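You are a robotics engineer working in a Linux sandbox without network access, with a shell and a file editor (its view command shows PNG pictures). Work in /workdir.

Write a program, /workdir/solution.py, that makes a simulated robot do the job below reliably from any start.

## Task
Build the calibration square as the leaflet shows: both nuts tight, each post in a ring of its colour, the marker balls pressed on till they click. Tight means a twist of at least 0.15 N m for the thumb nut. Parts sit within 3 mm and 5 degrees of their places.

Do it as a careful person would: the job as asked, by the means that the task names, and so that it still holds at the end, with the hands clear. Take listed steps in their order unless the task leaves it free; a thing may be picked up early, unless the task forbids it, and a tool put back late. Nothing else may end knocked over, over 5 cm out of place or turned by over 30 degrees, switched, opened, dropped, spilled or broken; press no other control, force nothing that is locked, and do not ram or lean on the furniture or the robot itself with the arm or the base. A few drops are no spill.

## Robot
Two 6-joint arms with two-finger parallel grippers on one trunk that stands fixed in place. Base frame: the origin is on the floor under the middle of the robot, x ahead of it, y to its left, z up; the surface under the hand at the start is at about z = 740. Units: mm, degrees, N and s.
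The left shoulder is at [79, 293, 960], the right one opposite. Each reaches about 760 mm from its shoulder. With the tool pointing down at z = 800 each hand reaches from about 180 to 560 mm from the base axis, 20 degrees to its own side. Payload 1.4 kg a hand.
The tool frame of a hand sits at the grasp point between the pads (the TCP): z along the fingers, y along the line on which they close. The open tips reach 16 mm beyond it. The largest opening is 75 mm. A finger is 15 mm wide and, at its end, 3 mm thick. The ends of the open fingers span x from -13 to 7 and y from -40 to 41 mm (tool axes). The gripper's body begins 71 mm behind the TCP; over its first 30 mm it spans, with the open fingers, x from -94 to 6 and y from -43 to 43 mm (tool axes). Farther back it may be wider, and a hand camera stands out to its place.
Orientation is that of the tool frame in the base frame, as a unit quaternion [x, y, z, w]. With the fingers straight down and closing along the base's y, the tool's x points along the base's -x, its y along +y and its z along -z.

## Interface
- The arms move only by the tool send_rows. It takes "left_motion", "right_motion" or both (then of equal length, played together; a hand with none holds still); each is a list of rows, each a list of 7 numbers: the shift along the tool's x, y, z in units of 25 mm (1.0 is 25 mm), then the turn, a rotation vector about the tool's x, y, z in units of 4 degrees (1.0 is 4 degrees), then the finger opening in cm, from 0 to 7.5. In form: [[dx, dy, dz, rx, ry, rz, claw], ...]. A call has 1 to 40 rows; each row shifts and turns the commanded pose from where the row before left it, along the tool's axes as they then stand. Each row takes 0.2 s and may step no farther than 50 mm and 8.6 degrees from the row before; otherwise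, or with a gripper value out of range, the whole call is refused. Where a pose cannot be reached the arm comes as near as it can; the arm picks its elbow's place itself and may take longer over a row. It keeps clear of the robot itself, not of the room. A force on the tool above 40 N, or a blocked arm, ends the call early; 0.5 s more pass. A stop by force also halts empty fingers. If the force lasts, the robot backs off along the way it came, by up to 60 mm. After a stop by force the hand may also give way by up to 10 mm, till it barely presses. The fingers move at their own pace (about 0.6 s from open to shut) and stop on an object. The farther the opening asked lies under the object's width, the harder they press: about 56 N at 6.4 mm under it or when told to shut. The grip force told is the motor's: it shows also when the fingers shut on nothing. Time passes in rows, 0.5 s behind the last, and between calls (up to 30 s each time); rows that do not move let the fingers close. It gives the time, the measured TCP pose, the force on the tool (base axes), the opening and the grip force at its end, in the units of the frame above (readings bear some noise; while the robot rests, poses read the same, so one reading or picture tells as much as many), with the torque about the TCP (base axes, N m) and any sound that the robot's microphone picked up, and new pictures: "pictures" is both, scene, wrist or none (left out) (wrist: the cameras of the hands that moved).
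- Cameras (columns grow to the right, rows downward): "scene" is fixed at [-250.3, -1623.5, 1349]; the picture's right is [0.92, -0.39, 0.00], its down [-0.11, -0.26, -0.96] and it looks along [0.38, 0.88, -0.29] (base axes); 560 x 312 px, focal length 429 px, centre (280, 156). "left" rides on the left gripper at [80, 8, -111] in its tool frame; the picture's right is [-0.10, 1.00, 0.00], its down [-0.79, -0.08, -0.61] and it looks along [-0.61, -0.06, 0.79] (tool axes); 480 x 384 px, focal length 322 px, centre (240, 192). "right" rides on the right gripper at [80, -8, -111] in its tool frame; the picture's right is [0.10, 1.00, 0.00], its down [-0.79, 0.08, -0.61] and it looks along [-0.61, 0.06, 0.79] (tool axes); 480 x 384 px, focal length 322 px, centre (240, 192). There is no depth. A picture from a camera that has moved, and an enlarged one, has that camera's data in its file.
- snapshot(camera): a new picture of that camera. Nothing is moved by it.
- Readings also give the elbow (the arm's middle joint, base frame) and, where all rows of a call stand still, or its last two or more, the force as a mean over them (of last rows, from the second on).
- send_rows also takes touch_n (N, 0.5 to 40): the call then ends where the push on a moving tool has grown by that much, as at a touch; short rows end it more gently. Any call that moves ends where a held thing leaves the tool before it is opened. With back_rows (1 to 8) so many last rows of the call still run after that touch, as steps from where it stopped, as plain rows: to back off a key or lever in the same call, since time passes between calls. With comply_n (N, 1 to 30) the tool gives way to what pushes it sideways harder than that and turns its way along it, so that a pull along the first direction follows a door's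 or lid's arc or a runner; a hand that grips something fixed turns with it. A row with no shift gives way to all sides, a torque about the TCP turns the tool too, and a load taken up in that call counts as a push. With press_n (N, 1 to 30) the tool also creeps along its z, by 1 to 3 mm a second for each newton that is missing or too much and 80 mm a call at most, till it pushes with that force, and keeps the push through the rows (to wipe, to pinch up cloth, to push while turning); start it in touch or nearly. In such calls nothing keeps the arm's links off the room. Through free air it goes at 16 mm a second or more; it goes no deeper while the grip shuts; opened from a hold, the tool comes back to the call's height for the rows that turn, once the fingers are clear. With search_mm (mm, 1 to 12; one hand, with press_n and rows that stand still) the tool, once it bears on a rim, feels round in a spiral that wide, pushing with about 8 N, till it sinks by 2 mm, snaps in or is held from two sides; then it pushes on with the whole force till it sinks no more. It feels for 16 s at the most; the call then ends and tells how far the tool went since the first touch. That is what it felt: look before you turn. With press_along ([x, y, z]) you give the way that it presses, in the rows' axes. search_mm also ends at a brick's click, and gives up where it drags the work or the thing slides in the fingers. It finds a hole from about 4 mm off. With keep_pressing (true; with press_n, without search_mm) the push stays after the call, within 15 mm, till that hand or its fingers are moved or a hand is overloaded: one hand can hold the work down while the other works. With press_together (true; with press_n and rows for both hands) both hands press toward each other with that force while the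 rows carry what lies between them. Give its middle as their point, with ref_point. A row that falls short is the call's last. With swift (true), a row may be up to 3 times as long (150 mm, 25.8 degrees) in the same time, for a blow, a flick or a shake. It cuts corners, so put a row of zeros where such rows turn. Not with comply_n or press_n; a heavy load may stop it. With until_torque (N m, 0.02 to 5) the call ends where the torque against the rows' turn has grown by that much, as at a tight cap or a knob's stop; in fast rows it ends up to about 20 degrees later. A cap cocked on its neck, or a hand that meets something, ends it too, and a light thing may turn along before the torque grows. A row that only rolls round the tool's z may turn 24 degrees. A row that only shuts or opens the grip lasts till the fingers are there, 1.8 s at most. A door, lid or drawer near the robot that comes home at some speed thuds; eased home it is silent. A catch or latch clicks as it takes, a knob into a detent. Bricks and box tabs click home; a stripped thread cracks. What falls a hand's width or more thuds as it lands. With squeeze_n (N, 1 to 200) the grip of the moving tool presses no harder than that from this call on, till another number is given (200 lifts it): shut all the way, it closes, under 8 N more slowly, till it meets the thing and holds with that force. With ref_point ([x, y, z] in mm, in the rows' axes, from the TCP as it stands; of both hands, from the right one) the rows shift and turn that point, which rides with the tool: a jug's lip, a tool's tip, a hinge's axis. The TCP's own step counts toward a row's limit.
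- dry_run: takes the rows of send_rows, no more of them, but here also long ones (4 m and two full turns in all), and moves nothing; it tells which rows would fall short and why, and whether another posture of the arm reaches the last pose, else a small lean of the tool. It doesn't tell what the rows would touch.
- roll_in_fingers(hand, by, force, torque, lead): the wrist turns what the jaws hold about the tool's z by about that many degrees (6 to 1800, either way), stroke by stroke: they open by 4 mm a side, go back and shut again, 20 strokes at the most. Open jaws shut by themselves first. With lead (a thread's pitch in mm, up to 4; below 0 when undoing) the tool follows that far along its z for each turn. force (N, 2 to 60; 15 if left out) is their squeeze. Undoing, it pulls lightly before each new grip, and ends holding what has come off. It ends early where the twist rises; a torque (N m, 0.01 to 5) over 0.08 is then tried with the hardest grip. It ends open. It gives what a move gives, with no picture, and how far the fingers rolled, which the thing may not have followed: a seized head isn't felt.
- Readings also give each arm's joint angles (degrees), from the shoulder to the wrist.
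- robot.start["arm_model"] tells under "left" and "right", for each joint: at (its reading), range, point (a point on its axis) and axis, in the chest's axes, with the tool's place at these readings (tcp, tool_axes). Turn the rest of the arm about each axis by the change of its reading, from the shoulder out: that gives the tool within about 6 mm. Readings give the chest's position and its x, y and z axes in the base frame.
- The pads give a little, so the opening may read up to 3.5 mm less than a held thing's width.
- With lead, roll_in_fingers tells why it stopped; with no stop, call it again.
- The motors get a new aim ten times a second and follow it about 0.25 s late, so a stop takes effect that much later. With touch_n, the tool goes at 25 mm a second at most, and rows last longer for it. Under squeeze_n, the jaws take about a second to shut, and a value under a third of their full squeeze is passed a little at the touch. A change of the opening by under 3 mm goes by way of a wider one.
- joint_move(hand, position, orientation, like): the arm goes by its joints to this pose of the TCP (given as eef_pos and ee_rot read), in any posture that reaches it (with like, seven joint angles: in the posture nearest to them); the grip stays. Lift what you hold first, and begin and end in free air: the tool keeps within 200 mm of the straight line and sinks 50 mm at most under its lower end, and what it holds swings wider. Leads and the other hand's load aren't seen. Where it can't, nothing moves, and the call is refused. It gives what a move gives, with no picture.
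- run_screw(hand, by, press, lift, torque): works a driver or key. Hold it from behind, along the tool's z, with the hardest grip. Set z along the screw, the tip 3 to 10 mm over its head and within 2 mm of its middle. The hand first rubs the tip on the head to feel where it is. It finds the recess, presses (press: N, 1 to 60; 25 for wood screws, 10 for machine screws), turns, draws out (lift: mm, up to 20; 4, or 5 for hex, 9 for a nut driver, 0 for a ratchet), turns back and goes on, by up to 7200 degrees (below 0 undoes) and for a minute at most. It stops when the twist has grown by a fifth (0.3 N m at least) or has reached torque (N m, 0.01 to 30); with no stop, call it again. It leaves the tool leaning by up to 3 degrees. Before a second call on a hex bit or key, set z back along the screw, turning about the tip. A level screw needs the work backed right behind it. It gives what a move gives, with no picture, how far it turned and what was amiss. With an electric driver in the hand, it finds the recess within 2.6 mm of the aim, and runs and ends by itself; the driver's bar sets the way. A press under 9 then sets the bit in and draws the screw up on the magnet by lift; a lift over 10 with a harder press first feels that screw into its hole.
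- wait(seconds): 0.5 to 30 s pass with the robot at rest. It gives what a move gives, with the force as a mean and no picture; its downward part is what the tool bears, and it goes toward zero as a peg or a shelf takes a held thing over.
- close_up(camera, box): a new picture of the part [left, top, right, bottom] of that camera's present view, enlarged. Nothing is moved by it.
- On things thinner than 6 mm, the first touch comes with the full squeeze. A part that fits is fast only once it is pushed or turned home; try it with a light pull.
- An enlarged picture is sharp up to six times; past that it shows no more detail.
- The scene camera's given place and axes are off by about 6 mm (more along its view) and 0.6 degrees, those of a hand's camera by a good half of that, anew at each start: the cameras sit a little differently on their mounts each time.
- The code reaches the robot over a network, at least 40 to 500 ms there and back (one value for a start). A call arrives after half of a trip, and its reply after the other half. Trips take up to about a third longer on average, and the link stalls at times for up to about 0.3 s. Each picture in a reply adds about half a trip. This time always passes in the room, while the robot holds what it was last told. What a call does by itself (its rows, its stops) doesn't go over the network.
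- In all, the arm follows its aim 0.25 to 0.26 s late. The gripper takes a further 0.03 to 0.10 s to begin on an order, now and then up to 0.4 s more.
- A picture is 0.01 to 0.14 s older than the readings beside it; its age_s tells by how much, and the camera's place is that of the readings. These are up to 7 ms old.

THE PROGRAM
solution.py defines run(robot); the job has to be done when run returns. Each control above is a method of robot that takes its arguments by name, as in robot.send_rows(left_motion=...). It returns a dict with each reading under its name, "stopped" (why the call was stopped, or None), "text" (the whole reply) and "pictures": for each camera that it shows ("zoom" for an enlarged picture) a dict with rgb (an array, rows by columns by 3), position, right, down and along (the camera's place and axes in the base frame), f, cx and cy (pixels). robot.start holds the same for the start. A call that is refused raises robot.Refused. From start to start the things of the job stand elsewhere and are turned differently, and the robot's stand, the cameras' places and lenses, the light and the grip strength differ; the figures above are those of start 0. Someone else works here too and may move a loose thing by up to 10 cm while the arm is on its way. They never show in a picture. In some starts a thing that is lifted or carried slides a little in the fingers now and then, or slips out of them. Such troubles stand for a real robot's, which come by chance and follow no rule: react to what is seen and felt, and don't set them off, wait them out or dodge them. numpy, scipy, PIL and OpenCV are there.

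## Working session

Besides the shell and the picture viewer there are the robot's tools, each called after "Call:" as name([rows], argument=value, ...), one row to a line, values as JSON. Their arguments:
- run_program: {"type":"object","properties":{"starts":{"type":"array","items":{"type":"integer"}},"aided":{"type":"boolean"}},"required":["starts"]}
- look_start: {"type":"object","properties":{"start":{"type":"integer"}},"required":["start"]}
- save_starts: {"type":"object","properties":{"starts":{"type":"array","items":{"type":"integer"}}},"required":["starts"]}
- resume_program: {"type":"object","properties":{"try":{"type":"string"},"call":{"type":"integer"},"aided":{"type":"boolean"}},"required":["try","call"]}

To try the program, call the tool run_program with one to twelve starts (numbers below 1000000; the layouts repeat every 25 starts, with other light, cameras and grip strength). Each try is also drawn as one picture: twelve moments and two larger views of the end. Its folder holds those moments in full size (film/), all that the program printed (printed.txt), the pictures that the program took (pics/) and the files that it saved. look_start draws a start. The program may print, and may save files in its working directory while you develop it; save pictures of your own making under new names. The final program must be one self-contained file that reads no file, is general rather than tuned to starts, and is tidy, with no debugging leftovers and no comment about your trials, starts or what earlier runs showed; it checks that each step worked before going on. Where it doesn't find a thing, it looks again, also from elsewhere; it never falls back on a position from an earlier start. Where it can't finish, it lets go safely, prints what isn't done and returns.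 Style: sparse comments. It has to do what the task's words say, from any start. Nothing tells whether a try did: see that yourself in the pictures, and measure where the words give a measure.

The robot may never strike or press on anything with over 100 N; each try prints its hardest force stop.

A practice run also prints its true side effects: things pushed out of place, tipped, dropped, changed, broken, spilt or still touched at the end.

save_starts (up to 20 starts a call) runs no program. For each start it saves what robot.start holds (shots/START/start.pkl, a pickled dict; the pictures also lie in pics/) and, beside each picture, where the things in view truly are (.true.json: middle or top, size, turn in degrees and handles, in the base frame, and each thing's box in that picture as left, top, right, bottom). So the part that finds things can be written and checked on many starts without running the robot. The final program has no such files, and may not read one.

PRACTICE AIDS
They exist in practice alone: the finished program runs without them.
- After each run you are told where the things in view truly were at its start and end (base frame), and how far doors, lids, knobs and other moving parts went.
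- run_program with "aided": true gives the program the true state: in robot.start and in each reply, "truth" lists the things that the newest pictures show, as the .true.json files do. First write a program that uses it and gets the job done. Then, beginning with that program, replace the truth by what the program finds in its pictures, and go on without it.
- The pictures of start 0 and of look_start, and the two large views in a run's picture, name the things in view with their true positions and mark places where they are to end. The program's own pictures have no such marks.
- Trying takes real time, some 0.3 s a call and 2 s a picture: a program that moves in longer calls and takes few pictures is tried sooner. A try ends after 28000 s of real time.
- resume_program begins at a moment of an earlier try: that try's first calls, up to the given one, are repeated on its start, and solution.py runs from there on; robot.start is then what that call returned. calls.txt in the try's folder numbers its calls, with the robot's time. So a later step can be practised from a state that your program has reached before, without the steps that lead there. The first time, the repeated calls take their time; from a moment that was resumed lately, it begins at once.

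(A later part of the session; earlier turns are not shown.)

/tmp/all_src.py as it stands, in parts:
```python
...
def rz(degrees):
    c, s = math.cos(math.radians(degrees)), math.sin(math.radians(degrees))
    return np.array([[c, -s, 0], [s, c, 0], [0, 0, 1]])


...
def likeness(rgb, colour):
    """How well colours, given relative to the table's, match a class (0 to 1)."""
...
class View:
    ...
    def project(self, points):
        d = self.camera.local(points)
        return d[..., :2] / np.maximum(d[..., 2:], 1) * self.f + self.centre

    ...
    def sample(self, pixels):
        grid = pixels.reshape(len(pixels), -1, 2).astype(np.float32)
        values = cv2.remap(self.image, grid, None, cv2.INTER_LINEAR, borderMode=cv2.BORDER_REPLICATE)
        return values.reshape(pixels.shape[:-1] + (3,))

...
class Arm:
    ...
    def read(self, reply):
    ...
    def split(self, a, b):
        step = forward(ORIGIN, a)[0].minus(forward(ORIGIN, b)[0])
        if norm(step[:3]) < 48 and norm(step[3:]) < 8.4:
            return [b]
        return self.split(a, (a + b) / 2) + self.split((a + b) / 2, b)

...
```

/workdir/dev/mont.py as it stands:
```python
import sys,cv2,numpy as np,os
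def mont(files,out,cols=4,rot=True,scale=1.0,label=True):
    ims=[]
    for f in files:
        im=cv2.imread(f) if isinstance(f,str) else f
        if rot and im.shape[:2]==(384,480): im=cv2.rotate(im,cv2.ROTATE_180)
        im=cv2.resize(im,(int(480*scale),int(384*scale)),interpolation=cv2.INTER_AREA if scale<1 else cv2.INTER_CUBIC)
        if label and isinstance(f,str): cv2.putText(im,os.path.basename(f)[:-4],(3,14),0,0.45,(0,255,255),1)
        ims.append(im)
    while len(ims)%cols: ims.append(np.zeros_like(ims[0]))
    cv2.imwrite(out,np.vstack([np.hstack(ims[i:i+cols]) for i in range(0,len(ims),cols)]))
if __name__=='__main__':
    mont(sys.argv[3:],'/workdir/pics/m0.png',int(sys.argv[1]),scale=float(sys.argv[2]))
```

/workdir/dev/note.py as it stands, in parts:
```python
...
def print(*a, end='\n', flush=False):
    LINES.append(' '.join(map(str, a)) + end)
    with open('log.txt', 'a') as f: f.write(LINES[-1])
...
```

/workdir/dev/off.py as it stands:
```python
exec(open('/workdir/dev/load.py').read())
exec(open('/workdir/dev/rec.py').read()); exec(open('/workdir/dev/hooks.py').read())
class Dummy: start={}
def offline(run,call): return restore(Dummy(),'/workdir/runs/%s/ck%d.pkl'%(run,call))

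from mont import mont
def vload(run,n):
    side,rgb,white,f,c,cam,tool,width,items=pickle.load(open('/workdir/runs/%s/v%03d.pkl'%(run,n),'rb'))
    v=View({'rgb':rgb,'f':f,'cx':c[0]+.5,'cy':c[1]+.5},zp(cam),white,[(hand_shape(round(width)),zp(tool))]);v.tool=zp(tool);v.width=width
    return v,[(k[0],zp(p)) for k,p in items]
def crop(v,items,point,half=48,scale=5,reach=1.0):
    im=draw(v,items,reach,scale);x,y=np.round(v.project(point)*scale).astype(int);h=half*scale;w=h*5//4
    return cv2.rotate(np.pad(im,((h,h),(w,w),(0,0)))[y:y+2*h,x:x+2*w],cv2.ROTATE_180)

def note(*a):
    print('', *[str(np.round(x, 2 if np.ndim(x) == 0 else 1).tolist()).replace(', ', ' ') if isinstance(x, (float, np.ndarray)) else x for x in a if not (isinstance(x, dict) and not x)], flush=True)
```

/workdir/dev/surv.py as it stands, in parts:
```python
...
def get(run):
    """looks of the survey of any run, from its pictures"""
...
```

```bash
cd /workdir && sed -n 30,60p runs/035_start4/log.txt | cut -c1-250; echo ...; sed -n 205,262p runs/035_start4/log.txt | cut -c1-250; echo; sed -n 25,80p runs/035_start2/log.txt | cut -c1-200
```

```text
   sunk [0.1 0.2 -0.0] [-1.5 1.8 1.5]
 grip [0.1 -0.0 -0.0 -0.0 -0.0 -0.0] 0.88 324
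 flat corner piece [0.6 0.4 -0.4 0.0 0.0 0.0] 0.99 283
[v8]   hover 2 [0.3 -0.1 -0.0]
 0.5,-0.1,19.3 0.4,-0.3,12.9 0.6,-0.3,6.8 0.4,0.2,0.9 0.5,0.1,0.6   sunk [-0.1 0.0 -0.2] [-1.8 1.5 1.7]
 left at [-0.6 -0.5 1.6 -0.7 0.6 -0.2] 0.91 328
[v9][ck99 265s] MOVE ball right aside [349.1 -188.5 740.0] [300.0 -300.0 740.0] 0.01 0.0
[v10] seen [0.2 0.1 0.0 -0.0 0.0 0.0] 0.92 78
 closed 18.8 [0.9 0.3 0.1] lifted [-1.6 -0.6 -1.5]
[ck105 284s] grip [0.3 -0.2 0.3 -0.0 -0.3 -0.0] 0.94 59
[v11]   hover 0 [1.0 -0.2 0.3]
 0.8,-0.3,-0.3 0.8,-0.3,-0.4   sunk [0.1 -0.0 0.3] [-1.1 -2.0 8.6]
 left at [0.2 -0.3 0.0 -0.0 -0.1 0.0] 0.92 77
[v12][ck113 297s] MOVE long arm right place [607.3 124.3 740.0] [270.2 -82.9 740.0] 1.84 36.0
[v13] seen [-0.8 -0.0 0.1 0.0 0.0 -0.1] 0.95 320
 closed 32.1 [0.1 -0.2 0.9] lifted [-0.3 -0.3 -4.3]
[ck118 311s] grip [1.9 -0.3 3.3 0.0 -4.9 -0.1] 0.39 149
[v14] TROUBLE: cannot see the long arm in the fingers
   hover 0 [0.0 -0.3 3.6]
 -0.0,0.1,13.9 left at [1.2 -0.4 0.6 -0.2 0.2 0.4] 0.97 331
[v15][ck129 336s] MOVE long arm right place [501.8 129.3 740.0] [270.2 -82.9 740.0] 0.35 12.0
[v16] seen [0.9 1.4 0.1 0.0 -0.0 0.1] 0.96 326
 closed 32.0 [1.9 0.1 0.9] lifted [0.5 -0.5 -2.0]
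[ck134 348s] grip [0.3 -0.4 -0.3 -0.1 -0.1 -0.2] 0.55 192
 flat corner piece [0.7 0.6 -0.2 -0.0 -0.0 -0.3] 0.9 119
[v17]   hover 1 [0.4 -0.2 -0.5]
 0.0,-0.2,18.9 0.1,-0.7,11.9 -0.2,-1.0,5.3 -0.1,-0.9,0.5 -0.0,-0.8,-0.1   sunk [-0.3 -0.1 -0.1] [-1.1 -1.3 5.0]
 left at [0.1 0.3 0.8 -0.2 -0.2 -0.1] 0.82 246
[v18][ck147 373s] MOVE nut left place [606.7 296.7 740.0] [296.4 -126.9 765.5] 0.58 24.0
[v19] seen [-1.5 0.5 -0.0 -0.0 0.0 0.0] 0.83 48
 closed 24.6 [-0.9 0.5 -0.5] lifted [-2.9 -0.6 -7.4]
...
 sits ball [0.2 -0.3 1.3 0.1 -0.7 0.0] 0.92 76
[v52][ck599 1406s] MOVE ball right place [415.1 -89.7 740.0] [317.0 -165.9 781.0] 0.01 0.0
[v53] seen [0.3 0.4 -0.0 0.0 -0.0 0.0] 0.89 76
 closed 18.9 [1.2 0.7 0.3] lifted [-0.9 -1.1 -3.1]
[ck604 1417s] grip [0.3 -0.3 0.2 0.0 -0.3 0.0] 0.9 57
 flat long arm [-0.8 0.9 0.2 0.0 -0.0 0.2] 0.75 203
 post [-0.1 0.0 -0.0 -0.0 -0.0 -0.0] 0.89 16
[v54]   hover 4 [-0.4 -0.5 -1.0]
 -0.1,-0.0,3.5 HEARD snap
 0.2,0.2,0.5 0.2,0.4,0.2 flat long arm [0.0 -0.4 0.6 -0.0 -0.0 -0.1] 0.8 218
 sits ball [0.1 -0.0 0.7 0.0 0.0 0.0] 0.91 60
[v55][ck617 1442s] MOVE ball right place [433.4 -429.1 740.0] [271.5 -81.6 821.0] 0.01 0.0
[v56] seen [1.0 -0.2 -0.0 -0.0 -0.0 0.0] 0.92 78
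 closed 18.8 [0.2 0.6 -0.1] lifted [-1.3 0.3 -1.8]
[ck622 1454s] grip [0.1 -0.3 0.1 0.0 -0.2 0.0] 0.88 56
 flat corner piece [-0.8 0.9 0.0 0.0 -0.0 -0.0] 0.98 97
 post [0.5 0.3 0.1 -0.1 -0.1 -0.0] 0.94 58
[v57]   hover 0 [0.1 0.1 -1.2]
 -0.4,-0.8,2.7 HEARD snap
 -0.2,-0.3,0.3 flat corner piece [0.2 -0.3 0.0 0.0 -0.0 -0.0] 1.0 75
 sits ball [0.2 -0.1 1.1 0.5 -0.2 0.0] 0.92 77
[v58][ck630 1470s] MOVE ball right place [436.0 -227.0 746.9] [443.3 10.1 821.0] 1.31 24.0
[v59] seen [-0.6 -0.2 0.0 -0.1 0.3 -1.5] 0.76 66
 closed 19.1 [0.1 -0.4 -1.1] lifted [-0.3 -0.8 -1.3]
[ck635 1483s] grip [0.0 -0.2 0.0 0.0 -0.1 -0.0] 0.51 30
 no flat short arm 0.0 0
 TROUBLE: the short arm is not where it should be
   hover 0 [-1.2 -2.6 -1.6]
 -1.9,-3.7,2.2 -0.8,-1.8,-1.5 0.4,0.3,-1.8 left at [0.3 0.1 -0.2 0.0 0.0 0.0] 0.32 28
[v60] flat corner piece [0.1 -1.6 0.0 -0.0 -0.0 -0.0] 1.0 84
 flat corner piece [-0.4 1.8 -0.0 0.0 -0.0 0.0] 1.0 77
 flat short arm [-0.0 0.4 0.4 -0.0 -0.0 -0.0] 0.76 235
 flat short arm [-0.4 0.4 -0.1 0.0 0.0 0.0] 0.77 230
 skew [0.0 0.5 0.1] [0.1 0.1]
 found ball [314.4 48.5 746.9] 9.36 78.0 2
[ck654 1538s] MOVE ball right place [405.2 -134.2 740.0] [355.0 -38.3 799.0] 0.01 0.0
[v61] seen [0.1 0.4 0.0 0.0 -0.0 0.0] 0.92 78
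 closed 19.0 [1.4 0.5 1.9] lifted [-1.0 -1.3 -2.4]
[ck660 1555s] grip [0.2 -0.3 0.2 -0.0 -0.2 -0.0] 0.92 59
 flat short arm [-0.9 1.8 -0.1 -0.0 -0.0 -0.0] 0.8 143
 post [-0.0 0.1 0.0 -0.0 -0.0 -0.0] 0.93 38
[v62]   hover 4 [-0.1 -0.1 0.6]
 -0.1,0.2,4.4 HEARD snap
 0.4,1.1,1.7 flat short arm [0.7 -0.1 0.0 0.0 0.0 -0.1] 0.73 145
 sits ball [0.0 0.2 1.5 0.7 0.1 0.0] 0.92 77
[v63][ck672 1578s] MOVE ball right place [300.9 -301.0 740.0] [364.6 -257.3 799.0] 0.01 0.0
[v64] seen [-0.2 0.6 0.0 -0.0 -0.0 0.0] 0.91 77
 closed 19.1 [0.2 -0.2 0.7] lifted [-1.0 0.2 0.5]
[ck677 1590s] grip [0.1 -0.3 0.1 0.0 -0.2 -0.0] 0.83 53
 flat long arm [1.5 -0.6 0.0 0.0 -0.0 0.2] 0.83 258
 post [0.1 -0.1 0.0 -0.0 0.0 -0.0] 1.0 42
[v65]   hover 2 [-0.6 0.1 -0.3]
 0.0,0.2,3.6 HEARD snap
 0.4,0.4,0.5 0.4,0.7,0.4 flat long arm [0.0 0.2 0.5 0.0 -0.0 -0.0] 0.87 258
 sits ball [0.3 -0.2 1.0 -0.2 -0.3 0.0] 0.87 73
[v66][ck688 1610s] TROUBLE: cannot get hold of the ball
[ck691 1618s] TROUBLE: cannot get hold of the ball
[ck693 1623s] TROUBLE: cannot get hold of the ball

 grip [0.0 0.0 -0.0 -0.0 -0.0 0.0] 0.94 334
 flat corner piece [0.1 0.5 -0.5 0.0 0.1 0.0] 0.98 256
[v7]   hover 3 [-0.7 0.2 1.1]
 -0.4,-0.1,19.0 0.7,0.8,11.3 0.8,0.2,11.0  pushed 5 [-0.2 0.5 10.9] [-0.2 -0.4 2.7]
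  pushed 5 [-0.1 0.5 11.0] [0.8 -2.3 3.4]
   sunk [-0.0 -0.1 -0.0] [0.8 -2.3 3.4]
 grip [0.0 0.0 0.1 -0.0 -0.3 0.0] 0.94 334
 flat corner piece [-0.6 -0.7 -0.5 0.0 0.1 -0.2] 0.99 244
[v8]   hover 1 [0.2 0.0 -0.9]
 -0.1,0.2,17.7 0.5,-0.0,12.6 0.9,-0.2,11.3  pushed 5 [-0.1 0.3 11.3] [-1.7 0.9 1.8]
  pushed 5 [0.2 0.2 11.3] [-0.2 0.2 3.2]
   sunk [0.3 0.2 -0.1] [-0.2 0.2 3.2]
 grip [-0.0 0.0 0.1 -0.0 -0.0 0.0] 0.94 335
 flat corner piece [0.5 0.4 -0.5 0.0 0.1 0.0] 0.97 254
[v9]   hover 2 [-0.5 0.2 1.0]
 -0.7,0.6,18.1 -0.3,1.1,11.3 0.1,0.7,10.9  pushed 5 [-0.6 0.9 10.9] [-0.4 -1.5 2.6]
  pushed 5 [-0.6 0.9 10.9] [0.1 -0.9 2.1]
   sunk [-0.2 -0.3 -0.1] [0.1 -0.9 2.1]
 grip [-0.0 0.0 0.0 -0.0 -0.0 0.0] 0.92 328
 flat corner piece [-0.0 0.1 -0.4 0.0 0.1 0.0] 0.98 252
[v10]   hover 3 [-0.1 -0.3 -1.9]
 0.0,-1.0,22.8  pushed 5 [-1.1 -0.7 23.0] [0.1 -0.9 2.7]
  pushed 5 [-1.3 -0.9 23.1] [1.7 -2.7 2.0]
   sunk [0.1 0.3 -0.2] [1.7 -2.7 2.0]
 grip [-0.0 0.0 0.0 -0.0 -0.1 -0.0] 0.92 328
 flat corner piece [0.2 0.2 -0.3 0.0 0.1 0.1] 0.98 256
[v11]   hover 3 [0.7 -0.2 0.4]
 0.2,0.6,17.1 0.2,0.4,11.2 0.1,-0.3,10.8  pushed 5 [-0.7 -0.3 11.2] [1.7 -1.4 2.2]
  pushed 5 [-1.0 0.0 11.2] [0.5 -0.2 1.5]
   sunk [-0.2 -0.1 -0.3] [0.5 -0.2 1.5]
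 grip [0.0 0.0 -0.0 -0.0 -0.0 -0.0] 0.92 329
 flat corner piece [-0.1 -0.2 -0.5 0.0 0.1 -0.1] 0.98 254
[v12]   hover 3 [0.1 0.1 -0.6]
 0.3,-0.4,22.8  pushed 5 [-0.2 -0.1 22.6] [-1.1 0.5 2.5]
  pushed 5 [-0.3 -0.3 22.7] [0.9 -2.0 3.0]
   sunk [0.0 -0.0 -0.2] [0.9 -2.0 3.0]
 grip [-0.0 -0.0 0.1 -0.0 -0.1 0.0] 0.93 330
 flat corner piece [-0.3 0.1 -0.7 0.0 0.1 0.0] 0.98 249
[v13]   hover 1 [0.0 0.5 0.7]
 -0.1,0.7,21.6 -0.5,1.1,15.9 0.0,0.5,11.5 0.2,-0.2,11.3  pushed 5 [-1.2 0.3 11.1] [-0.2 1.6 2.8]
  pushed 5 [-1.3 0.3 11.2] [-0.2 0.4 1.9]
   sunk [0.1 0.2 -0.1] [-0.2 0.4 1.9]
 TROUBLE: the short arm does not go in
   hover 0 [0.3 -0.1 0.7]
 -1.1,1.3,4.4 -0.2,0.8,1.4 left at [-0.5 -0.7 1.5 -0.1 -0.1 -0.2] 0.93 360
[v14][ck165 381s] MOVE short arm left place [398.8 -36.2 740.0] [312.6 -99.2 740.0] 0.09 0.0
[v15] seen [0.6 0.2 0.1 -0.1 -0.0 0.0] 0.91 349
 closed 31.8 [0.3 0.8 -0.5] lifted [-1.2 -0.1 -3.2]
[ck170 392s] grip [0.6 -0.1 -0.2 0.0 -0.2 -0.2] 0.93 334
 flat corner piece [0.1 -0.1 -0.6 0.0 0.1 -0.1] 0.98 255
[v16]   hover 3 [0.2 -0.1 0.8]
 0.5,-0.2,20.1 -0.4,0.7,13.0 -0.4,1.2,6.7 0.1,1.1,1.5 0.0,0.5,1.2   sunk [0.0 -0.2 0.1] [-1.6 0.5 3.0]
 left at [0.1 0.0 1.9 -1.0 -0.4 -0.0] 0.83 303
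[v17][ck185 419s] MOVE ball right aside [457.8 -101.0 740.0] [400.0 -20.0 740.0] 0.01 0.0
[v18] seen [0.5 0.9 -0.0 0.0 -0.0 0.0] 0.91 78
 closed 19.0 [0.6 -0.4 0.5] lifted [-0.9 -1.9 -2.4]
```

```bash
cd /workdir && cat src/i_planning.py src/f_arm.py; cat dev/lv.py
```

```text
# ---------------------------------------------------------------- choosing grasps and ways

# Point between the pads, turn of the closing line, width there, the point's place along the fingers, and a cost.
GRASPS = {
    "corner piece": [(point, turn + flip, 32, 10, 0.0) for point, turn in (((27, 0, 9), 0), ((0, 27, 9), 90))
                     for flip in (0, 180)],
    **{kind: [((x, 0, 11), flip, 32, 8, (x - 100) / 70) for x in range(100, int(LENGTH[kind]), 27) for flip in (0, 180)]
       + [((x, 0, 15), flip, 32, 10, 2.0) for x in (30, 60) for flip in (0, 180)] for kind in RINGS},
    "nut": [((0, 0, 11), 0, 25.5, 10, 0.0)],
    "level": [((0, 0, 16), 0, 16, 11, 0.0)],
    "ball": [((0, 0, 17.5), 0, 21, 9, 0.0)],
    **{colour + " post": [((0, 0, z), 0, 13, 6, z / 100) for z in sorted({25, min(top - 7, 43)})]
       for colour, top in POST_TOP.items()}}
TIP_ENDS = np.array([(-4.5, 0, 16), (6, 0, 16)])
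LEEWAY = 13


def variants(kind, pose):
    """The poses that look the same."""
    if SHAPES[kind].spin == 0 and pose.lean > 20:
        return [pose, pose * Pose(R=rz(180))]
    return [pose * Pose(R=rz(a)) for a in range(0, 360, SHAPES[kind].spin or 15)]


def clearance(cloud, tool, opening, floor=TABLE):
    """How much room the hand has, beyond what its bulkier parts need anyway."""
    near = tool.local(cloud)
    near = near[(np.abs(near - [0, 0, -110]) < [130, 85, 160]).all(1)]
    solids = hand_shape(round(opening)).solids + WRIST_SHAPE.solids
    return min(min(solid.distance(near).min(initial=40), tool(solid.corners)[:, 2].min() - floor + 6) - need
               for solid, need in zip(solids, (0, 1, 0, 1, 7, 9, 9)))


def clear_of_body(aim):
    """Whether the robot would let the hand be aimed there."""
    near = aim.local(ROBOT_BODY)
    return all(solid.distance(near).min() > 12 for solid in hand_shape(40).solids + WRIST_SHAPE.solids[:1])


def load_clearance(cloud, shape, pose):
    near = pose.local(cloud)
    near = near[((near > shape.corners.min(0) - 30) & (near < shape.corners.max(0) + 30)).all(1)]
    return min([solid.distance(near).min(initial=30) for solid in shape.solids]
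               + [pose(shape.corners)[:, 2].min() - TABLE])


def strain(q):
    edge = np.minimum(q - LOWEST, HIGHEST - q)
    return 0.4 * ramp(-edge, -15, -3).sum() + ramp(-q[2], -45, -12) + 0.002 * abs(q[4]) + 0.001 * abs(q[5])


def stance(arm, poses, hold, opening, rise, cloud, floor):
    """The cost and the best of a part's equal poses for one hold."""
    options, best = [], (np.inf, None)
    for pose in poses:
        tool = pose * hold
        q = arm.joints_for(tool, margin=3)
        above = None if q is None else arm.joints_for(tool.raised(rise), margin=2)
        if above is not None:
            options.append(((strain(q) + strain(above)) / 2, pose))
    for cost, pose in sorted(options, key=lambda option: option[0]):
        if cost >= best[0]:
            break
        gap = clearance(cloud, pose * hold, opening, floor)
        if gap > 1.5 and cost + 0.3 * max(5 - gap, 0) < best[0]:
            best = cost + 0.3 * max(5 - gap, 0), pose
    return best


def holds(kind, start, goal, floors):
    """Poses of the tool on the part that point downward at both ends, with width and cost."""
    for point, turn, width, bite, cost in GRASPS[kind]:
        for tilt in range(-180, 180, 6) if angle_between(start.R[2], goal.R[2]) > 20 else range(-180, 180, 12):
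            hold = Pose(point, rz(turn) @ ry(tilt) @ DOWN) * Pose((-0.75, 0, -bite))
            tools = [start * hold, goal * hold]
            leans = [180 - tool.lean for tool in tools]
            if max(leans) > 55 or max(abs(tool.R[2, 1]) for tool in tools) > 0.15:
                continue
            back = max(0, *[(floor + 1.5 - tool(TIP_ENDS)[:, 2].min()) / -tool.R[2, 2]
                            for tool, floor in zip(tools, floors)])
            if bite + back < 15:
                yield hold * Pose((0, 0, -back)), width, cost + (sum(leans) / 70) ** 1.5


class Move:
    def __init__(self, cost, arm, thing, start, goal, hold, width, rise):
        self.cost, self.arm, self.thing, self.start, self.goal = cost, arm, thing, start, goal
        self.hold, self.width, self.rise = hold, width, rise


def reach_cost(arm, points):
    """A rough cost of working at points."""
    r = norm(np.asarray(points)[..., :2] - arm.base[:2])
    return ramp(r, 440, 520) * 0.5 + ramp(r, 500, 530) * 0.3 + ramp(r, 520, 640) + 9 * (r > 660)


def carry_cost(arms, a, b):
    here, there = np.broadcast_arrays(*[np.stack([reach_cost(arm, p) for arm in arms], -1) for p in (a, b)])
    return np.minimum((here + there).min(-1), 1.6 + here.min(-1) + there.min(-1))


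def route(arm, goal, cloud, opening):
    """Stops from the arm's aim to the joints goal that keep the hand and its load clear."""
    def lifted(q, height, tuck):
        up = arm.joints_for(arm.tool_at(q).raised(height)) if height else q
        if up is None:
            up, tuck = q, max(tuck, height / 250)
        stops = [] if up is q else [up]
        return stops + [up + tuck * ([up[0], 5, 100, 75, 0, up[5]] - up)] if tuck else stops

    def gap_at(q):
        tool = arm.tool_at(q)
        load = load_clearance(cloud, arm.held.shape, tool * arm.grip) if arm.held else np.inf
        return min(clearance(cloud, tool, opening), load)

    start, best = arm.aim + arm.sag(arm.aim), (-np.inf, None)
    heights = np.array([arm.tool_at(q).p[2] for q in (start, goal)])
    ends = gap_at(start), gap_at(goal)
    for lift, tuck in ((None, 0), (0, 0), (20, 0), (45, 0), (20, 0.3), (75, 0), (60, 0.3), (60, 0.6), (90, 1)):
        rises = (0, 0) if lift is None else np.clip(min(heights.max(), heights.min() + 60) + lift - heights, 0, 100)
        stops = [start, *lifted(start, rises[0], tuck), *lifted(goal, rises[1], tuck)[::-1], goal]
        worst = np.inf
        for a, b in zip(stops, stops[1:]):
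            for q in np.linspace(a, b, int(np.abs((b - a) * [1, 1, 1, 0.6, 0.5, 0.5]).max() / 2) + 2)[1:]:
                apart = [np.abs(q - end)[[0, 4, 5]].max() for end in (start, goal)]
                need = min(12, *[max(gap, 0) - 0.5 + far for gap, far in zip(ends, apart)])
                worst = min(worst, gap_at(q) - need)
                if worst < min(best[0], 0):
                    break
        if worst >= 0:
            return stops[1:]
        best = max(best, (worst, stops[1:]), key=lambda option: option[0])
    if best[0] < -7:
        raise Trouble("no free way")
    return best[1]


# ---------------------------------------------------------------- one arm

def finger_solids(side, width):
    def section(z, back, front, thick, thin):
        return [(x, side * (width / 2 + y), z) for x, y in ((back, 0), (front, 0), (front, thick), (back, thin))]
    kink = section(-8, -26, 6.5, 7, 5)
    return [Solid(section(16, -4.5, 6, 2.7, 2.7) + kink, None),
            Solid(kink + section(-45, -66, 7, 22.5, 12) + section(-72, -94, 7, 25, 20), None)]


@functools.lru_cache(maxsize=None)
def hand_shape(width):
    return Shape(finger_solids(1, width) + finger_solids(-1, width) + [box(-94, 7, 50, -98, -65, None)])


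WRIST_SHAPE = Shape([Cylinder(34, -250, -95, None, (-44, 0)), box(-20, 104, 22, -138, -102, None)])


def eased(a, b, count):
    t = np.arange(1, count + 1) / count
    return list(a + (b - a) * (0.4 * t + 0.6 * t * t * (3 - 2 * t))[:, None])


class Arm:
    """Moves in the joints' readings; errors tell how the true arm differs from them."""

    # joint offsets, sag, shift and tilt of the base, shift and turn of the camera, play of the turret
    USUAL = np.r_[0, 0.3, 0.4, 0, 0, 0, 0, 0.5, 0, 1.15, 0.85, -0.1, 0, 0, 0, 0, -0.9, 0, np.zeros(6), -0.11]
    SPREAD = np.r_[0.3, 0.5, 0.6, 3, 2, 3.5, 0.01, 0.3, 0.3, 0.4, 0.4, 0.15, 12, 6, 4, 0.2, 0.3, 0.01,
                   4, 4, 5, 0.3, 0.3, 0.3, 0.04]
    FRICTION = np.array([0.2, 0.6, 0.38, 0.27, 0.4, 0.3])
    STIFFNESS = np.array([80, 80, 80, 10, 10, 10.0])

    def __init__(self, robot, side):
        self.robot, self.side, self.sign = robot, side, 1 if side == "left" else -1
        self.base = np.array([60.0, 300 * self.sign, 960])
        self.errors = self.USUAL.copy()
        self.held, self.grip, self.clicked = None, None, False
        self.bias, self.trials = np.zeros(6), 0
        self.read(robot.start)
        self.turret, self.slack = self.q[0], 0.0
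        self.aim, self.command, self.opening = self.q, forward(self.base, self.q)[0], self.width
        picture = robot.start["pictures"][side]
        axes = np.array([picture["right"], picture["down"], picture["along"]]).T
        self.mount = self.command.inverse * Pose(picture["position"], Rotation.from_matrix(axes).as_matrix())
        self.white, self.lens = table_colour(picture["rgb"]), {**picture, "rgb": np.zeros_like(picture["rgb"])}

    def read(self, reply):
        def reading(name):
            return np.array(reply[f"{self.side}_{name}"], float)
        j = reading("joint angles")
        q = np.array([-self.sign * j[0], j[1], j[3], j[4], self.sign * (90 - j[5]), -self.sign * j[6]])
        told = Pose(reading("eef_pos"), Rotation.from_quat(reading("ee_rot")).as_matrix())
        weights = np.repeat([10, 20], 3)
        q += np.linalg.lstsq(np.vstack([jacobian(self.base, q) * weights[:, None], 30 * np.eye(6)]),
                             np.r_[told.minus(forward(self.base, q)[0]) * weights, np.zeros(6)], rcond=None)[0]
        self.q, self.width, self.reply = q, float(reading("width")), reply
        self.force, self.moment = reading("ft_force"), reading("moment")
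        self.clicked |= any(sound in str(reply.get("heard")) for sound in ("snap", "click"))
        if reply.get("heard"): note("HEARD", reply["heard"])

    def bend(self, q, slack, errors):
        return errors[:6] + errors[6:12] * gravity_levers(q) + np.eye(6)[0] * errors[24] * slack

    def stand(self, errors):
        return Pose(self.base + errors[12:15], rotation(errors[15:18]))

    def tool_at(self, q, slack=0.0, errors=None):
        errors = self.errors if errors is None else errors
        return self.stand(errors) * forward(ORIGIN, q + self.bend(q, slack, errors))[0]

    def eye(self, errors=None):
        return self.mount.nudged((self.errors if errors is None else errors)[18:24])

    @property
    def tool(self):
        return self.tool_at(self.q, self.slack)

    def share_seen(self, tool, thing):
        """How much of a thing's edges the camera would see from a pose of the tool."""
        screens = [(hand_shape(round(self.width)), tool)] + ([(self.held.shape, tool * self.grip)] if self.held else [])
        view = View(self.lens, tool * self.eye(), 1, screens)
        points, *_, keep = thing.shape.edges(thing.pose.local(view.camera.p))
        return view.sees(thing.pose(points[keep])).mean()

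    def joints_for(self, tool, slack=0.0, margin=0.0):
        q = inverse(ORIGIN, self.stand(self.errors).inverse * tool)
        if q is None:
            return None
        q = q - self.bend(q, slack, self.errors)
        return q if np.all((q > LOWEST + margin) & (q < HIGHEST - margin)) else None

    def must_reach(self, tool, slack=0.0):
        q = self.joints_for(tool, slack, -2)
        if q is None:
            raise Trouble("out of reach")
        return q

    def split(self, a, b):
        step = forward(ORIGIN, a)[0].minus(forward(ORIGIN, b)[0])
        if norm(step[:3]) < 48 and norm(step[3:]) < 8.4:
            return [b]
        return self.split(a, (a + b) / 2) + self.split((a + b) / 2, b)

    def follow(self, path, opening=None, picture=False, **options):
        """Sends the joints' aims, one row each."""
        self.opening = self.opening if opening is None else opening
        path = [q for a, b in zip([self.aim, *path], path) for q in self.split(a, b)]
        for first in range(0, len(path), 40):
            rows, command = [], self.command
            for q in path[first:first + 40]:
                step = command.inverse * forward(self.base, q)[0]
                shift, turn = step.p.round(1), turn_of(step.R).round(2)
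                command = command * Pose(shift, rotation(turn))
                moved = np.clip(self.turret, q[0] - 0.35, q[0] + 0.35) - self.turret
                self.turret, self.slack = self.turret + moved, np.clip(self.slack + moved / 0.12, -1, 1)
                rows.append([*(shift / 25).tolist(), *(turn / 4).tolist(), float(np.clip(self.opening / 10, 0, 7.5))])
            shown = "wrist" if picture and first + 40 >= len(path) else "none"
            reply = self.robot.send_rows(**{self.side + "_motion": rows}, pictures=shown, **options)
            self.command, self.aim = command, q
            self.read(reply)
            if reply["stopped"] or any("reach" in key for key in reply):
                self.resume()
                raise Stopped(reply["stopped"] or "out of reach")
        return reply

    def resume(self):
        """Sets the aim to where the arm stands."""
        self.aim, self.command = self.q, forward(self.base, self.q)[0]
        self.read(self.robot.joint_move(hand=self.side, position=self.command.p.tolist(),
                                        orientation=Rotation.from_matrix(self.command.R).as_quat().tolist(),
                                        like=list(self.reply[self.side + "_joint angles"])))

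    def rows_between(self, a, b, speed=150.0):
        step = forward(ORIGIN, a)[0].minus(forward(ORIGIN, b)[0])
        turn = max(np.abs(b - a).max(), norm(step[3:]), 0.75 * np.abs((b - a) @ TURNS).sum())
        sweep = max(norm(step[:3]), 6.5 * abs(b[0] - a[0]))
        return eased(a, b, int(max(sweep / speed * 5, turn / 6)) + 1)

    def through(self, stops, speed=150.0):
        stops = [self.aim, *stops]
        return [q for a, b in zip(stops, stops[1:]) for q in self.rows_between(a, b, speed)]

    def set_opening(self, opening, **options):
        return self.follow([self.aim] * 2, opening, **options)

    def yielding(self, q, downward, point=ORIGIN):
        """How far the joints give way to a downward force on a point of the tool."""
        levers = np.degrees(jacobian(self.base, q, forward(self.base, q)[0](point))[2])
        return -np.degrees(levers * downward / 1000 / self.STIFFNESS)

    def sag(self, q):
        weight, centre = WEIGHT.get(self.held and self.held.kind, (0, None))
        return self.yielding(q, weight, self.grip(centre)) if weight else 0.0

    def line(self, start, by, pace=8.0):
        """The joints along a straight shift, in rows of about pace mm."""
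        return np.array([self.must_reach(start.shifted(shift), 1)
                         for shift in [ORIGIN] + eased(ORIGIN, by, int(norm(by) / pace) + 3)])

    def glide(self, stops, opening=None, speed=150.0, picture=False):
        self.bias, self.trials = np.zeros(6), 0
        path = self.through([q - self.sag(q) for q in stops], speed)
        return self.follow(path + path[-1:] * picture, opening, picture)

    def approach(self, tool, rise, opening=None, picture=False):
        """Comes down on a pose with each joint moving one known way, and learns from what is left over."""
        line = self.line(tool.raised(rise), -rise * UP)
        travel = line[-1] - line[0]
        way = np.where(np.abs(travel) > 0.3, np.sign(travel), 1)
        aims = line + way * self.FRICTION + self.bias - self.sag(line[-1])
        start = aims[0] - way * (2 * self.FRICTION + np.maximum(0.8 - np.abs(travel), 0))
        reply = self.follow(self.through([start]) + [start, aims[0], *aims, aims[-1]], opening, picture)
        self.trials += 1
        self.bias = self.bias + np.clip(line[-1] - self.q, -2, 2) / min(self.trials, 2.5)
        return reply

    def relax(self):
        return self.follow(self.through([self.q]) + [self.q])

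    def lift(self, height, picture=False):
        line = self.line(self.tool, height * UP, 10.0)
        travel = line[-1] - line[0]
        aims = line + np.sign(travel) * (np.abs(travel) > 0.3) * self.FRICTION - self.sag(line[-1])
        return self.follow(self.through([aims[0]]) + [*aims[1:], aims[-1]], picture=picture)

    def track(self, line, downward=0.0, creep=0.05):
        """Aims for a curved path, each joint's led by its friction."""
        line = np.array(line)
        way = np.clip(np.gradient(line, axis=0) / creep, -1, 1)
        return list(line + way * self.FRICTION + [self.yielding(q, downward) for q in line])
import sys
exec(open('/workdir/dev/off.py').read())
ims=[]
half=int(sys.argv[1])
for a in sys.argv[2:]:
    run,n,*kind=a.split(':');n=int(n)
    v,items=vload(run,n)
    k,p=[i for i in items if not kind or i[0].startswith(kind[0])][0]
    im=crop(v,[(SEATED[k],p)],p(SHAPES[k].middle),half=half,scale=max(1,160//half))
    f='/tmp/%s_%d.png'%(run[9:],n);cv2.imwrite(f,im);ims.append(f)
mont(ims,'/workdir/pics/m0.png',3,False,0.9)
```

```bash
cd /workdir && python - <<'E'
import cv2,numpy as np,re
calls=open('runs/035_start4/calls.txt').read().splitlines()
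print('\n'.join(c[:100] for c in calls[632:646]))
import glob
f=sorted(glob.glob('runs/035_start4/pics/*_right.png'))
print([x[-13:] for x in f if 628<int(x.split('/')[-1].split('_')[0])<660])
E
python dev/mont.py 3 1.3 runs/035_start4/v014.jpg runs/035_start4/v017.jpg runs/035_start4/v059.jpg runs/035_start4/pics/63[6-9]_right.png runs/035_start4/v060.jpg runs/035_start2/v011.jpg
```

```text
633 1479.3 s send_rows
634 1480.5 s send_rows
635 1482.7 s send_rows
636 1487.2 s send_rows
637 1489.7 s send_rows
638 1490.8 s joint_move
639 1491.6 s joint_move
640 1495.1 s send_rows
641 1497.5 s send_rows
642 1498.9 s send_rows
643 1500.3 s send_rows
644 1501.7 s send_rows
645 1502.6 s send_rows
646 1503.8 s send_rows
['631_right.png', '640_right.png', '642_right.png', '649_right.png', '657_right.png', '659_right.png'][ WARN:0@0.031] global loadsave.cpp:275 findDecoder imread_('runs/035_start4/pics/63[6-9]_right.png'): can't open/read file: check file path/integrity
Traceback (most recent call last):
  File "/workdir/dev/mont.py", line 13, in <module>
    mont(sys.argv[3:],'/workdir/pics/m0.png',int(sys.argv[1]),scale=float(sys.argv[2]))
    ~~~~^^^^^^^^^^^^^^^^^^^^^^^^^^^^^^^^^^^^^^^^^^^^^^^^^^^^^^^^^^^^^^^^^^^^^^^^^^^^^^^
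  File "/workdir/dev/mont.py", line 6, in mont
    if rot and im.shape[:2]==(384,480): im=cv2.rotate(im,cv2.ROTATE_180)
               ^^^^^^^^
AttributeError: 'NoneType' object has no attribute 'shape'
```

View /workdir/pics/m0.png

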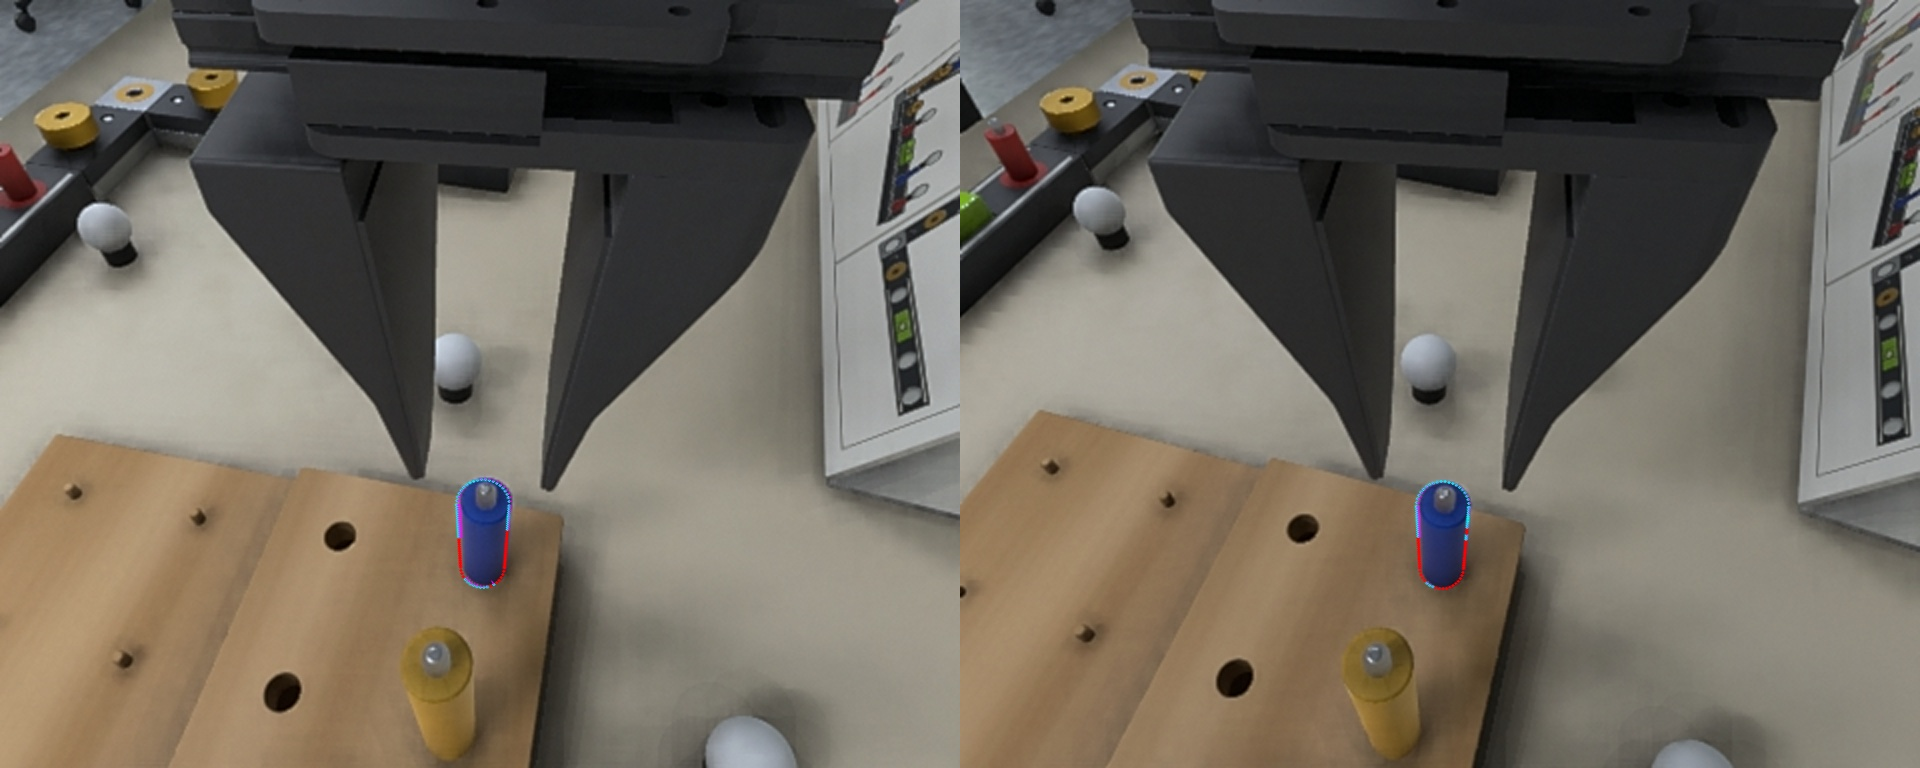

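```bash
cd /workdir && python dev/mont.py 3 1.3 runs/035_start4/v014.jpg runs/035_start4/v017.jpg runs/035_start4/v059.jpg runs/035_start4/pics/640_right.png runs/035_start4/v060.jpg runs/035_start2/v011.jpg
```

```text
(no output)
```

View /workdir/pics/m0.png

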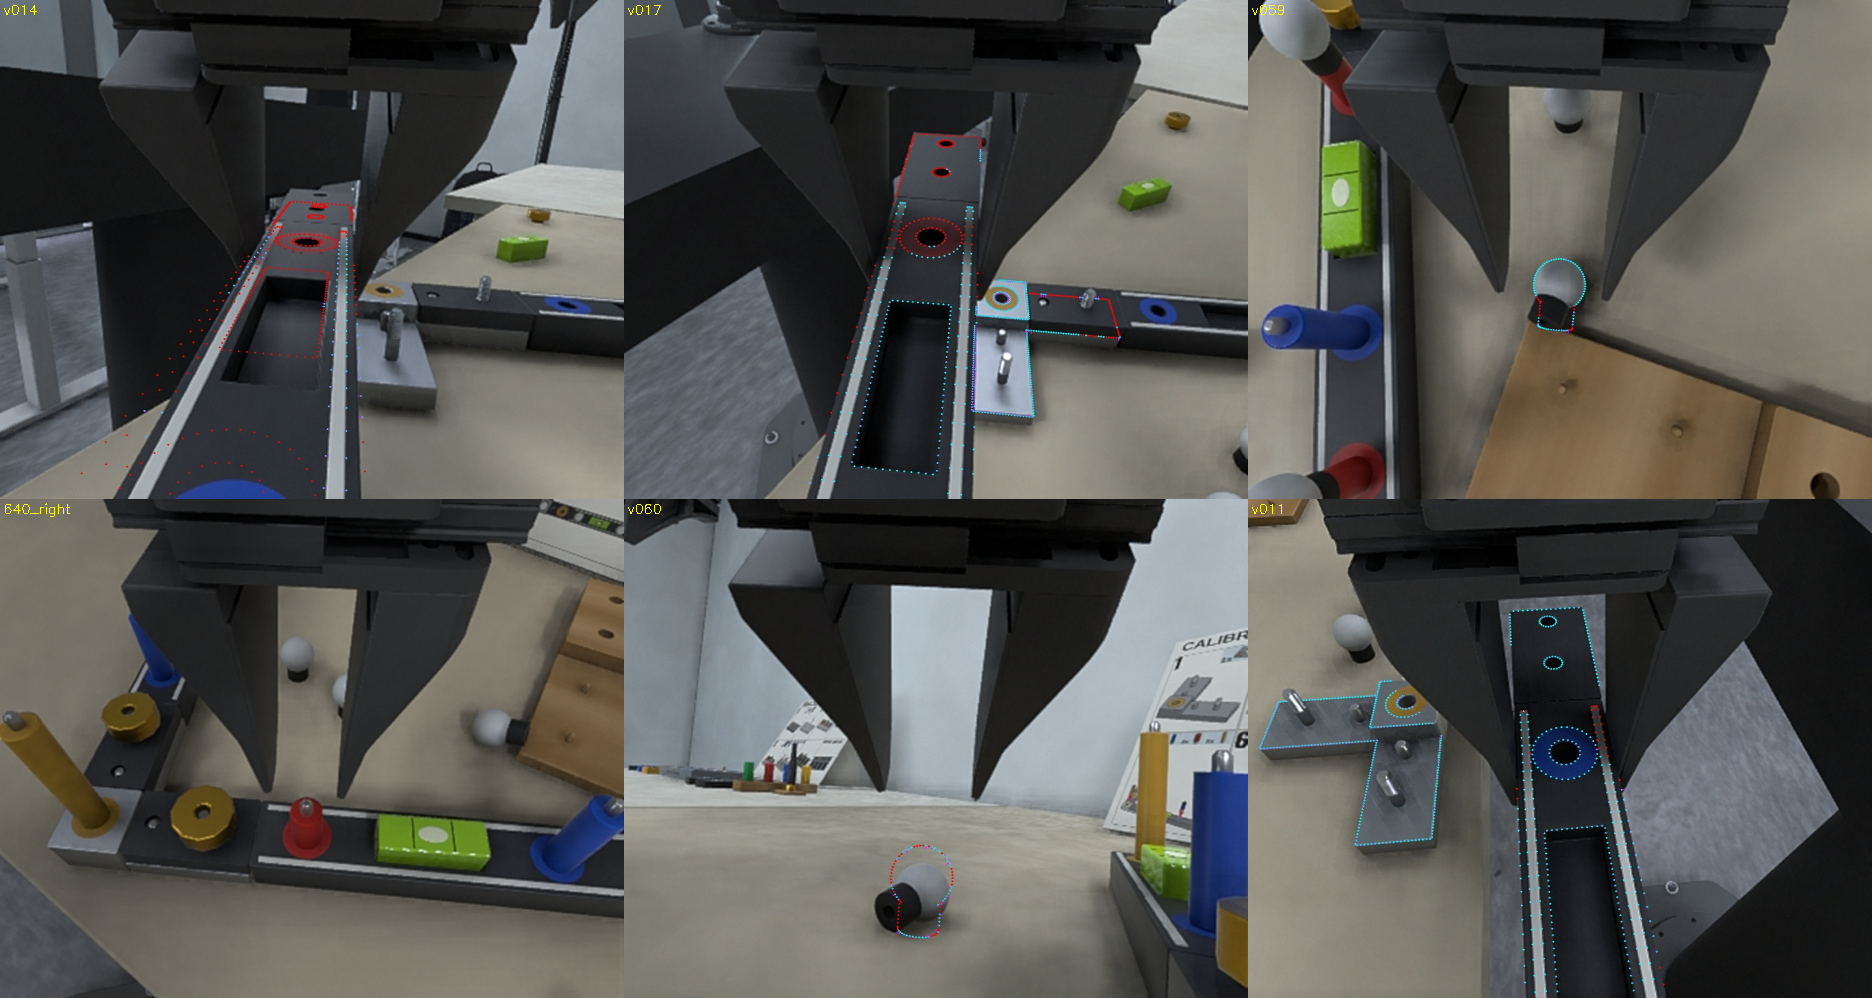

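```bash
cd /workdir && python - <<'E'
import json,glob,collections
for s in range(20):
    seen={}
    for f in glob.glob(f'shots/{s}/pics/*.true.json')+glob.glob(f'shots/{s}/*.true.json'):
        d=json.load(open(f))
        d=d if isinstance(d,list) else d.get('things',d)
        for t in d:
            m=t.get('middle') or t.get('top')
            seen[(t.get('name'),tuple(round(x) for x in m))]=t
    c=collections.Counter((k[0].replace('marker ','').replace(' post','').replace('spirit ',''),k[1][2]) for k in seen if 'ball' in k[0] or 'post' in k[0] or 'level' in k[0] or 'nut' in k[0])
    usual={('ball',754),('level',749),('thumb nut',747),('tall gold',786),('medium blue',775),('short red',759)}
    print(s,{k:v for k,v in c.items() if k not in usual})
E
cd dev; python - <<'E'
exec(open('off.py').read())
v,items=vload('035_start4',17)
k,p=items[0]
for a in range(0,360,45):
    rgb=v.sample(v.project(p(np.array([95,0,20])+8*rz(a)[:,0])[None])); r2=v.sample(v.project(p(np.array([95,0,20])+[14,0,0])[None]))
    print(np.round(rgb,3),likeness(rgb,'red'),np.round(r2,3))
E
cat surv.py; cat ../src/k_nuts.py
```

```text
[[0.45 0.22 0.26]] [0.99] [[0.29 0.31 0.39]]
[[0.43 0.22 0.26]] [0.89] [[0.29 0.31 0.39]]
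[[0.34 0.2  0.24]] [0.41] [[0.29 0.31 0.39]]
[[0.38 0.23 0.28]] [0.33] [[0.29 0.31 0.39]]
[[0.41 0.25 0.29]] [0.34] [[0.29 0.31 0.39]]
[[0.37 0.23 0.28]] [0.25] [[0.29 0.31 0.39]]
[[0.34 0.22 0.26]] [0.13] [[0.29 0.31 0.39]]
[[0.38 0.22 0.27]] [0.46] [[0.29 0.31 0.39]]
from replay import *
from mont import mont
from det1 import report
def pic(f):
    p=json.load(open(f[:-3]+'json'));p['rgb']=cv2.imread(f)[...,::-1].copy();return p
def get(run):
    """looks of the survey of any run, from its pictures"""
    d=f'/workdir/runs/{run}/pics/';start=pickle.load(open('/workdir/shots/0/start.pkl','rb'))
    class R: pass
    R.start=start;arms={s:Arm(R,s) for s in('left','right')};looks=[]
    for s,a in arms.items(): a.white=table_colour(pic(d+f'000_{s}.png')['rgb']);a.width=0
    for f in sorted(glob.glob(d+'*.png'),key=lambda f:int(os.path.basename(f).split('_')[0]))[3:27]:
        side=f.split('_')[-1][:-4];arm=arms[side];p=pic(f);q0=arm.q
        cam=Pose(p['position'],Rotation.from_matrix(np.array([p['right'],p['down'],p['along']]).T).as_matrix())
        arm.q=inverse(arm.base,cam*arm.mount.inverse);arm.slack=np.sign(arm.q[0]-q0[0]) if abs(arm.q[0]-q0[0])>.3 else arm.slack
        looks.append(Look(arm,{'pictures':{side:p}}))
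    return list(arms.values()),looks
def show(bench,things):
    im=np.dstack([np.clip(bench.room*3,0,255)]*3).astype(np.uint8);im[~bench.top]=(60,0,0)
    for p in bench.points: im[bench.cells(p)]=(0,min(255,int(p[2]-740)),255)
    im[bench.covered(things,0)]=(0,200,0)
    return cv2.resize(im[::-1,::-1],None,fx=2,fy=2,interpolation=0)
if __name__=='__main__':
    for run in sys.argv[1:]:
        arms,looks=get(run);t0=time.time();balance(looks);things=find_things(arms,looks);t1=time.time();bench=Bench(looks,things)
        print(run,'%.0f %.1f'%(t1-t0,time.time()-t1),len(bench.points));report(int(run.split('start')[1]),things)
        cv2.imwrite(f'/tmp/b_{run}.png',show(bench,things))
        for t in things: t.sightings=[]
        pickle.dump(([a.errors for a in arms],[(t.kind,t.pose.p,t.pose.R) for t in things],bench.__dict__),open(f'/workdir/dev/cache_{run.split("start")[1]}.pkl','wb'))


# ---------------------------------------------------------------- screwing a nut down

PITCH, NEARLY_DOWN, TWIST = 1.0, 1.4, 0.33


def nut_height(place):
    return place.pose.p[2] - TABLE - DECK


class Screwing:
    """Turns a nut that sits on its stud, stroke by stroke. Bearing down keeps the square from turning along."""

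    def __init__(self, arm, place, cloud, push):
        self.arm, self.place, self.nut, self.cloud, self.push = arm, place, place.thing, cloud, push
        point, _, _, bite, _ = GRASPS["nut"][0]
        self.hold = Pose(point, DOWN) * Pose((-0.75, 0, -bite))
        self.middle = heading(self.nut.pose.p - arm.base)
        yaws = self.middle + np.arange(-132, 133, 4)
        labels, _ = ndimage.label([self.free(yaw) for yaw in yaws])
        self.yaws = yaws[labels == 1 + np.argmax(np.bincount(labels, minlength=2)[1:])]

    def tool(self, yaw):
        return Pose(self.nut.pose.p, rz(yaw)) * self.hold

    def free(self, yaw):
        q = self.arm.joints_for(self.tool(yaw), margin=5)
        return (q is not None and self.arm.joints_for(self.tool(yaw).raised(35), margin=2) is not None
                and clearance(self.cloud, self.tool(yaw), 40) > 1.5
                and clear_of_body(self.arm.tool_at(q + self.arm.yielding(q, self.push))))

    @property
    def yaw(self):
        return self.middle + wrap(self.arm.tool.yaw - 180 - self.middle)

    @property
    def height(self):
        return nut_height(self.place)

    def arc(self, end, push=0.0, step=8.0):
        yaws = np.linspace(self.yaw, end, int(abs(end - self.yaw) / step) + 2)
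        return self.arm.track([self.arm.must_reach(self.tool(yaw)) for yaw in yaws], push)

    def stroke(self, limit, rows):
        """Grips, turns up to a twist and lets go. Gives the twist reached."""
        arm, before, twists = self.arm, self.yaw, [0.0]
        arm.set_opening(0)
        if not 20 < arm.width < 28:
            raise Lost(self.nut)
        aims, easing = self.arc(self.yaws[0], self.push, 6.0 if rows < 5 else 8.0), int(self.push / 4) + 1
        arm.follow(eased(arm.aim, aims[0], easing))
        while aims and twists[-1] < limit and sum(twist > 0.2 for twist in twists) < 7:
            count = 1 if twists[-1] > 0.14 else rows
            arm.follow(aims[:count])
            del aims[:count]
            twists.append(arm.moment[2])
        if max(twists) > 0.14 or extras(arm.reply): note("twists", np.array(twists), extras(arm.reply))
        self.nut.pose = self.nut.pose.raised(-PITCH * (before - self.yaw) / 360)
        arm.follow(eased(arm.aim, arm.must_reach(self.tool(self.yaw)), easing))
        arm.set_opening(40)
        return twists[-1]

    def go_back(self, yaw):
        """Turns the open hand back and measures the nut."""
        arm, nut = self.arm, self.nut
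        aims = self.arc(yaw)
        look = Look(arm, arm.follow(aims + aims[-1:], picture=True))
        fit = Fit([look], nut.shape, nut.pose, [2, 2, 0.7, 0.2, 0.2, 1], 3)
        off = fit.pose.p - nut.pose.p
        print("%.1f,%.1f,%.1f(%.2f)" % (*off[:2], self.height + off[2], fit.support), end=" ")
        if fit.support < 0.45 or norm(off[:2]) > 4:
            show(look, [(nut.shape, fit.pose)])
            raise Lost(nut)
        nut.pose = nut.pose.shifted(off * [0.5, 0.5, 1] if norm(off[:2]) > 2 else off * UP)

    def run_down(self):
        turned = 0
        while self.height > NEARLY_DOWN:
            turned += self.yaw - self.yaws[0]
            if turned > 3600:
                raise Trouble("the nut does not go down")
            if self.stroke(0.2, 11) > 0.2:
                return
            self.go_back(self.yaws[-1])

    def tighten(self):
        for _ in range(int(1300 / np.ptp(self.yaws)) + 2):
            if self.stroke(TWIST, 3) > TWIST - 0.03:
                self.go_back(self.yaw + 8)
                if self.height > 1.2:
                    raise Trouble("the nut jams")
                return
            self.go_back(self.yaws[-1])
        raise Trouble("the nut does not get tight")Traceback (most recent call last):
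  File "<stdin>", line 9, in <module>
TypeError: 'NoneType' object is not iterable
```

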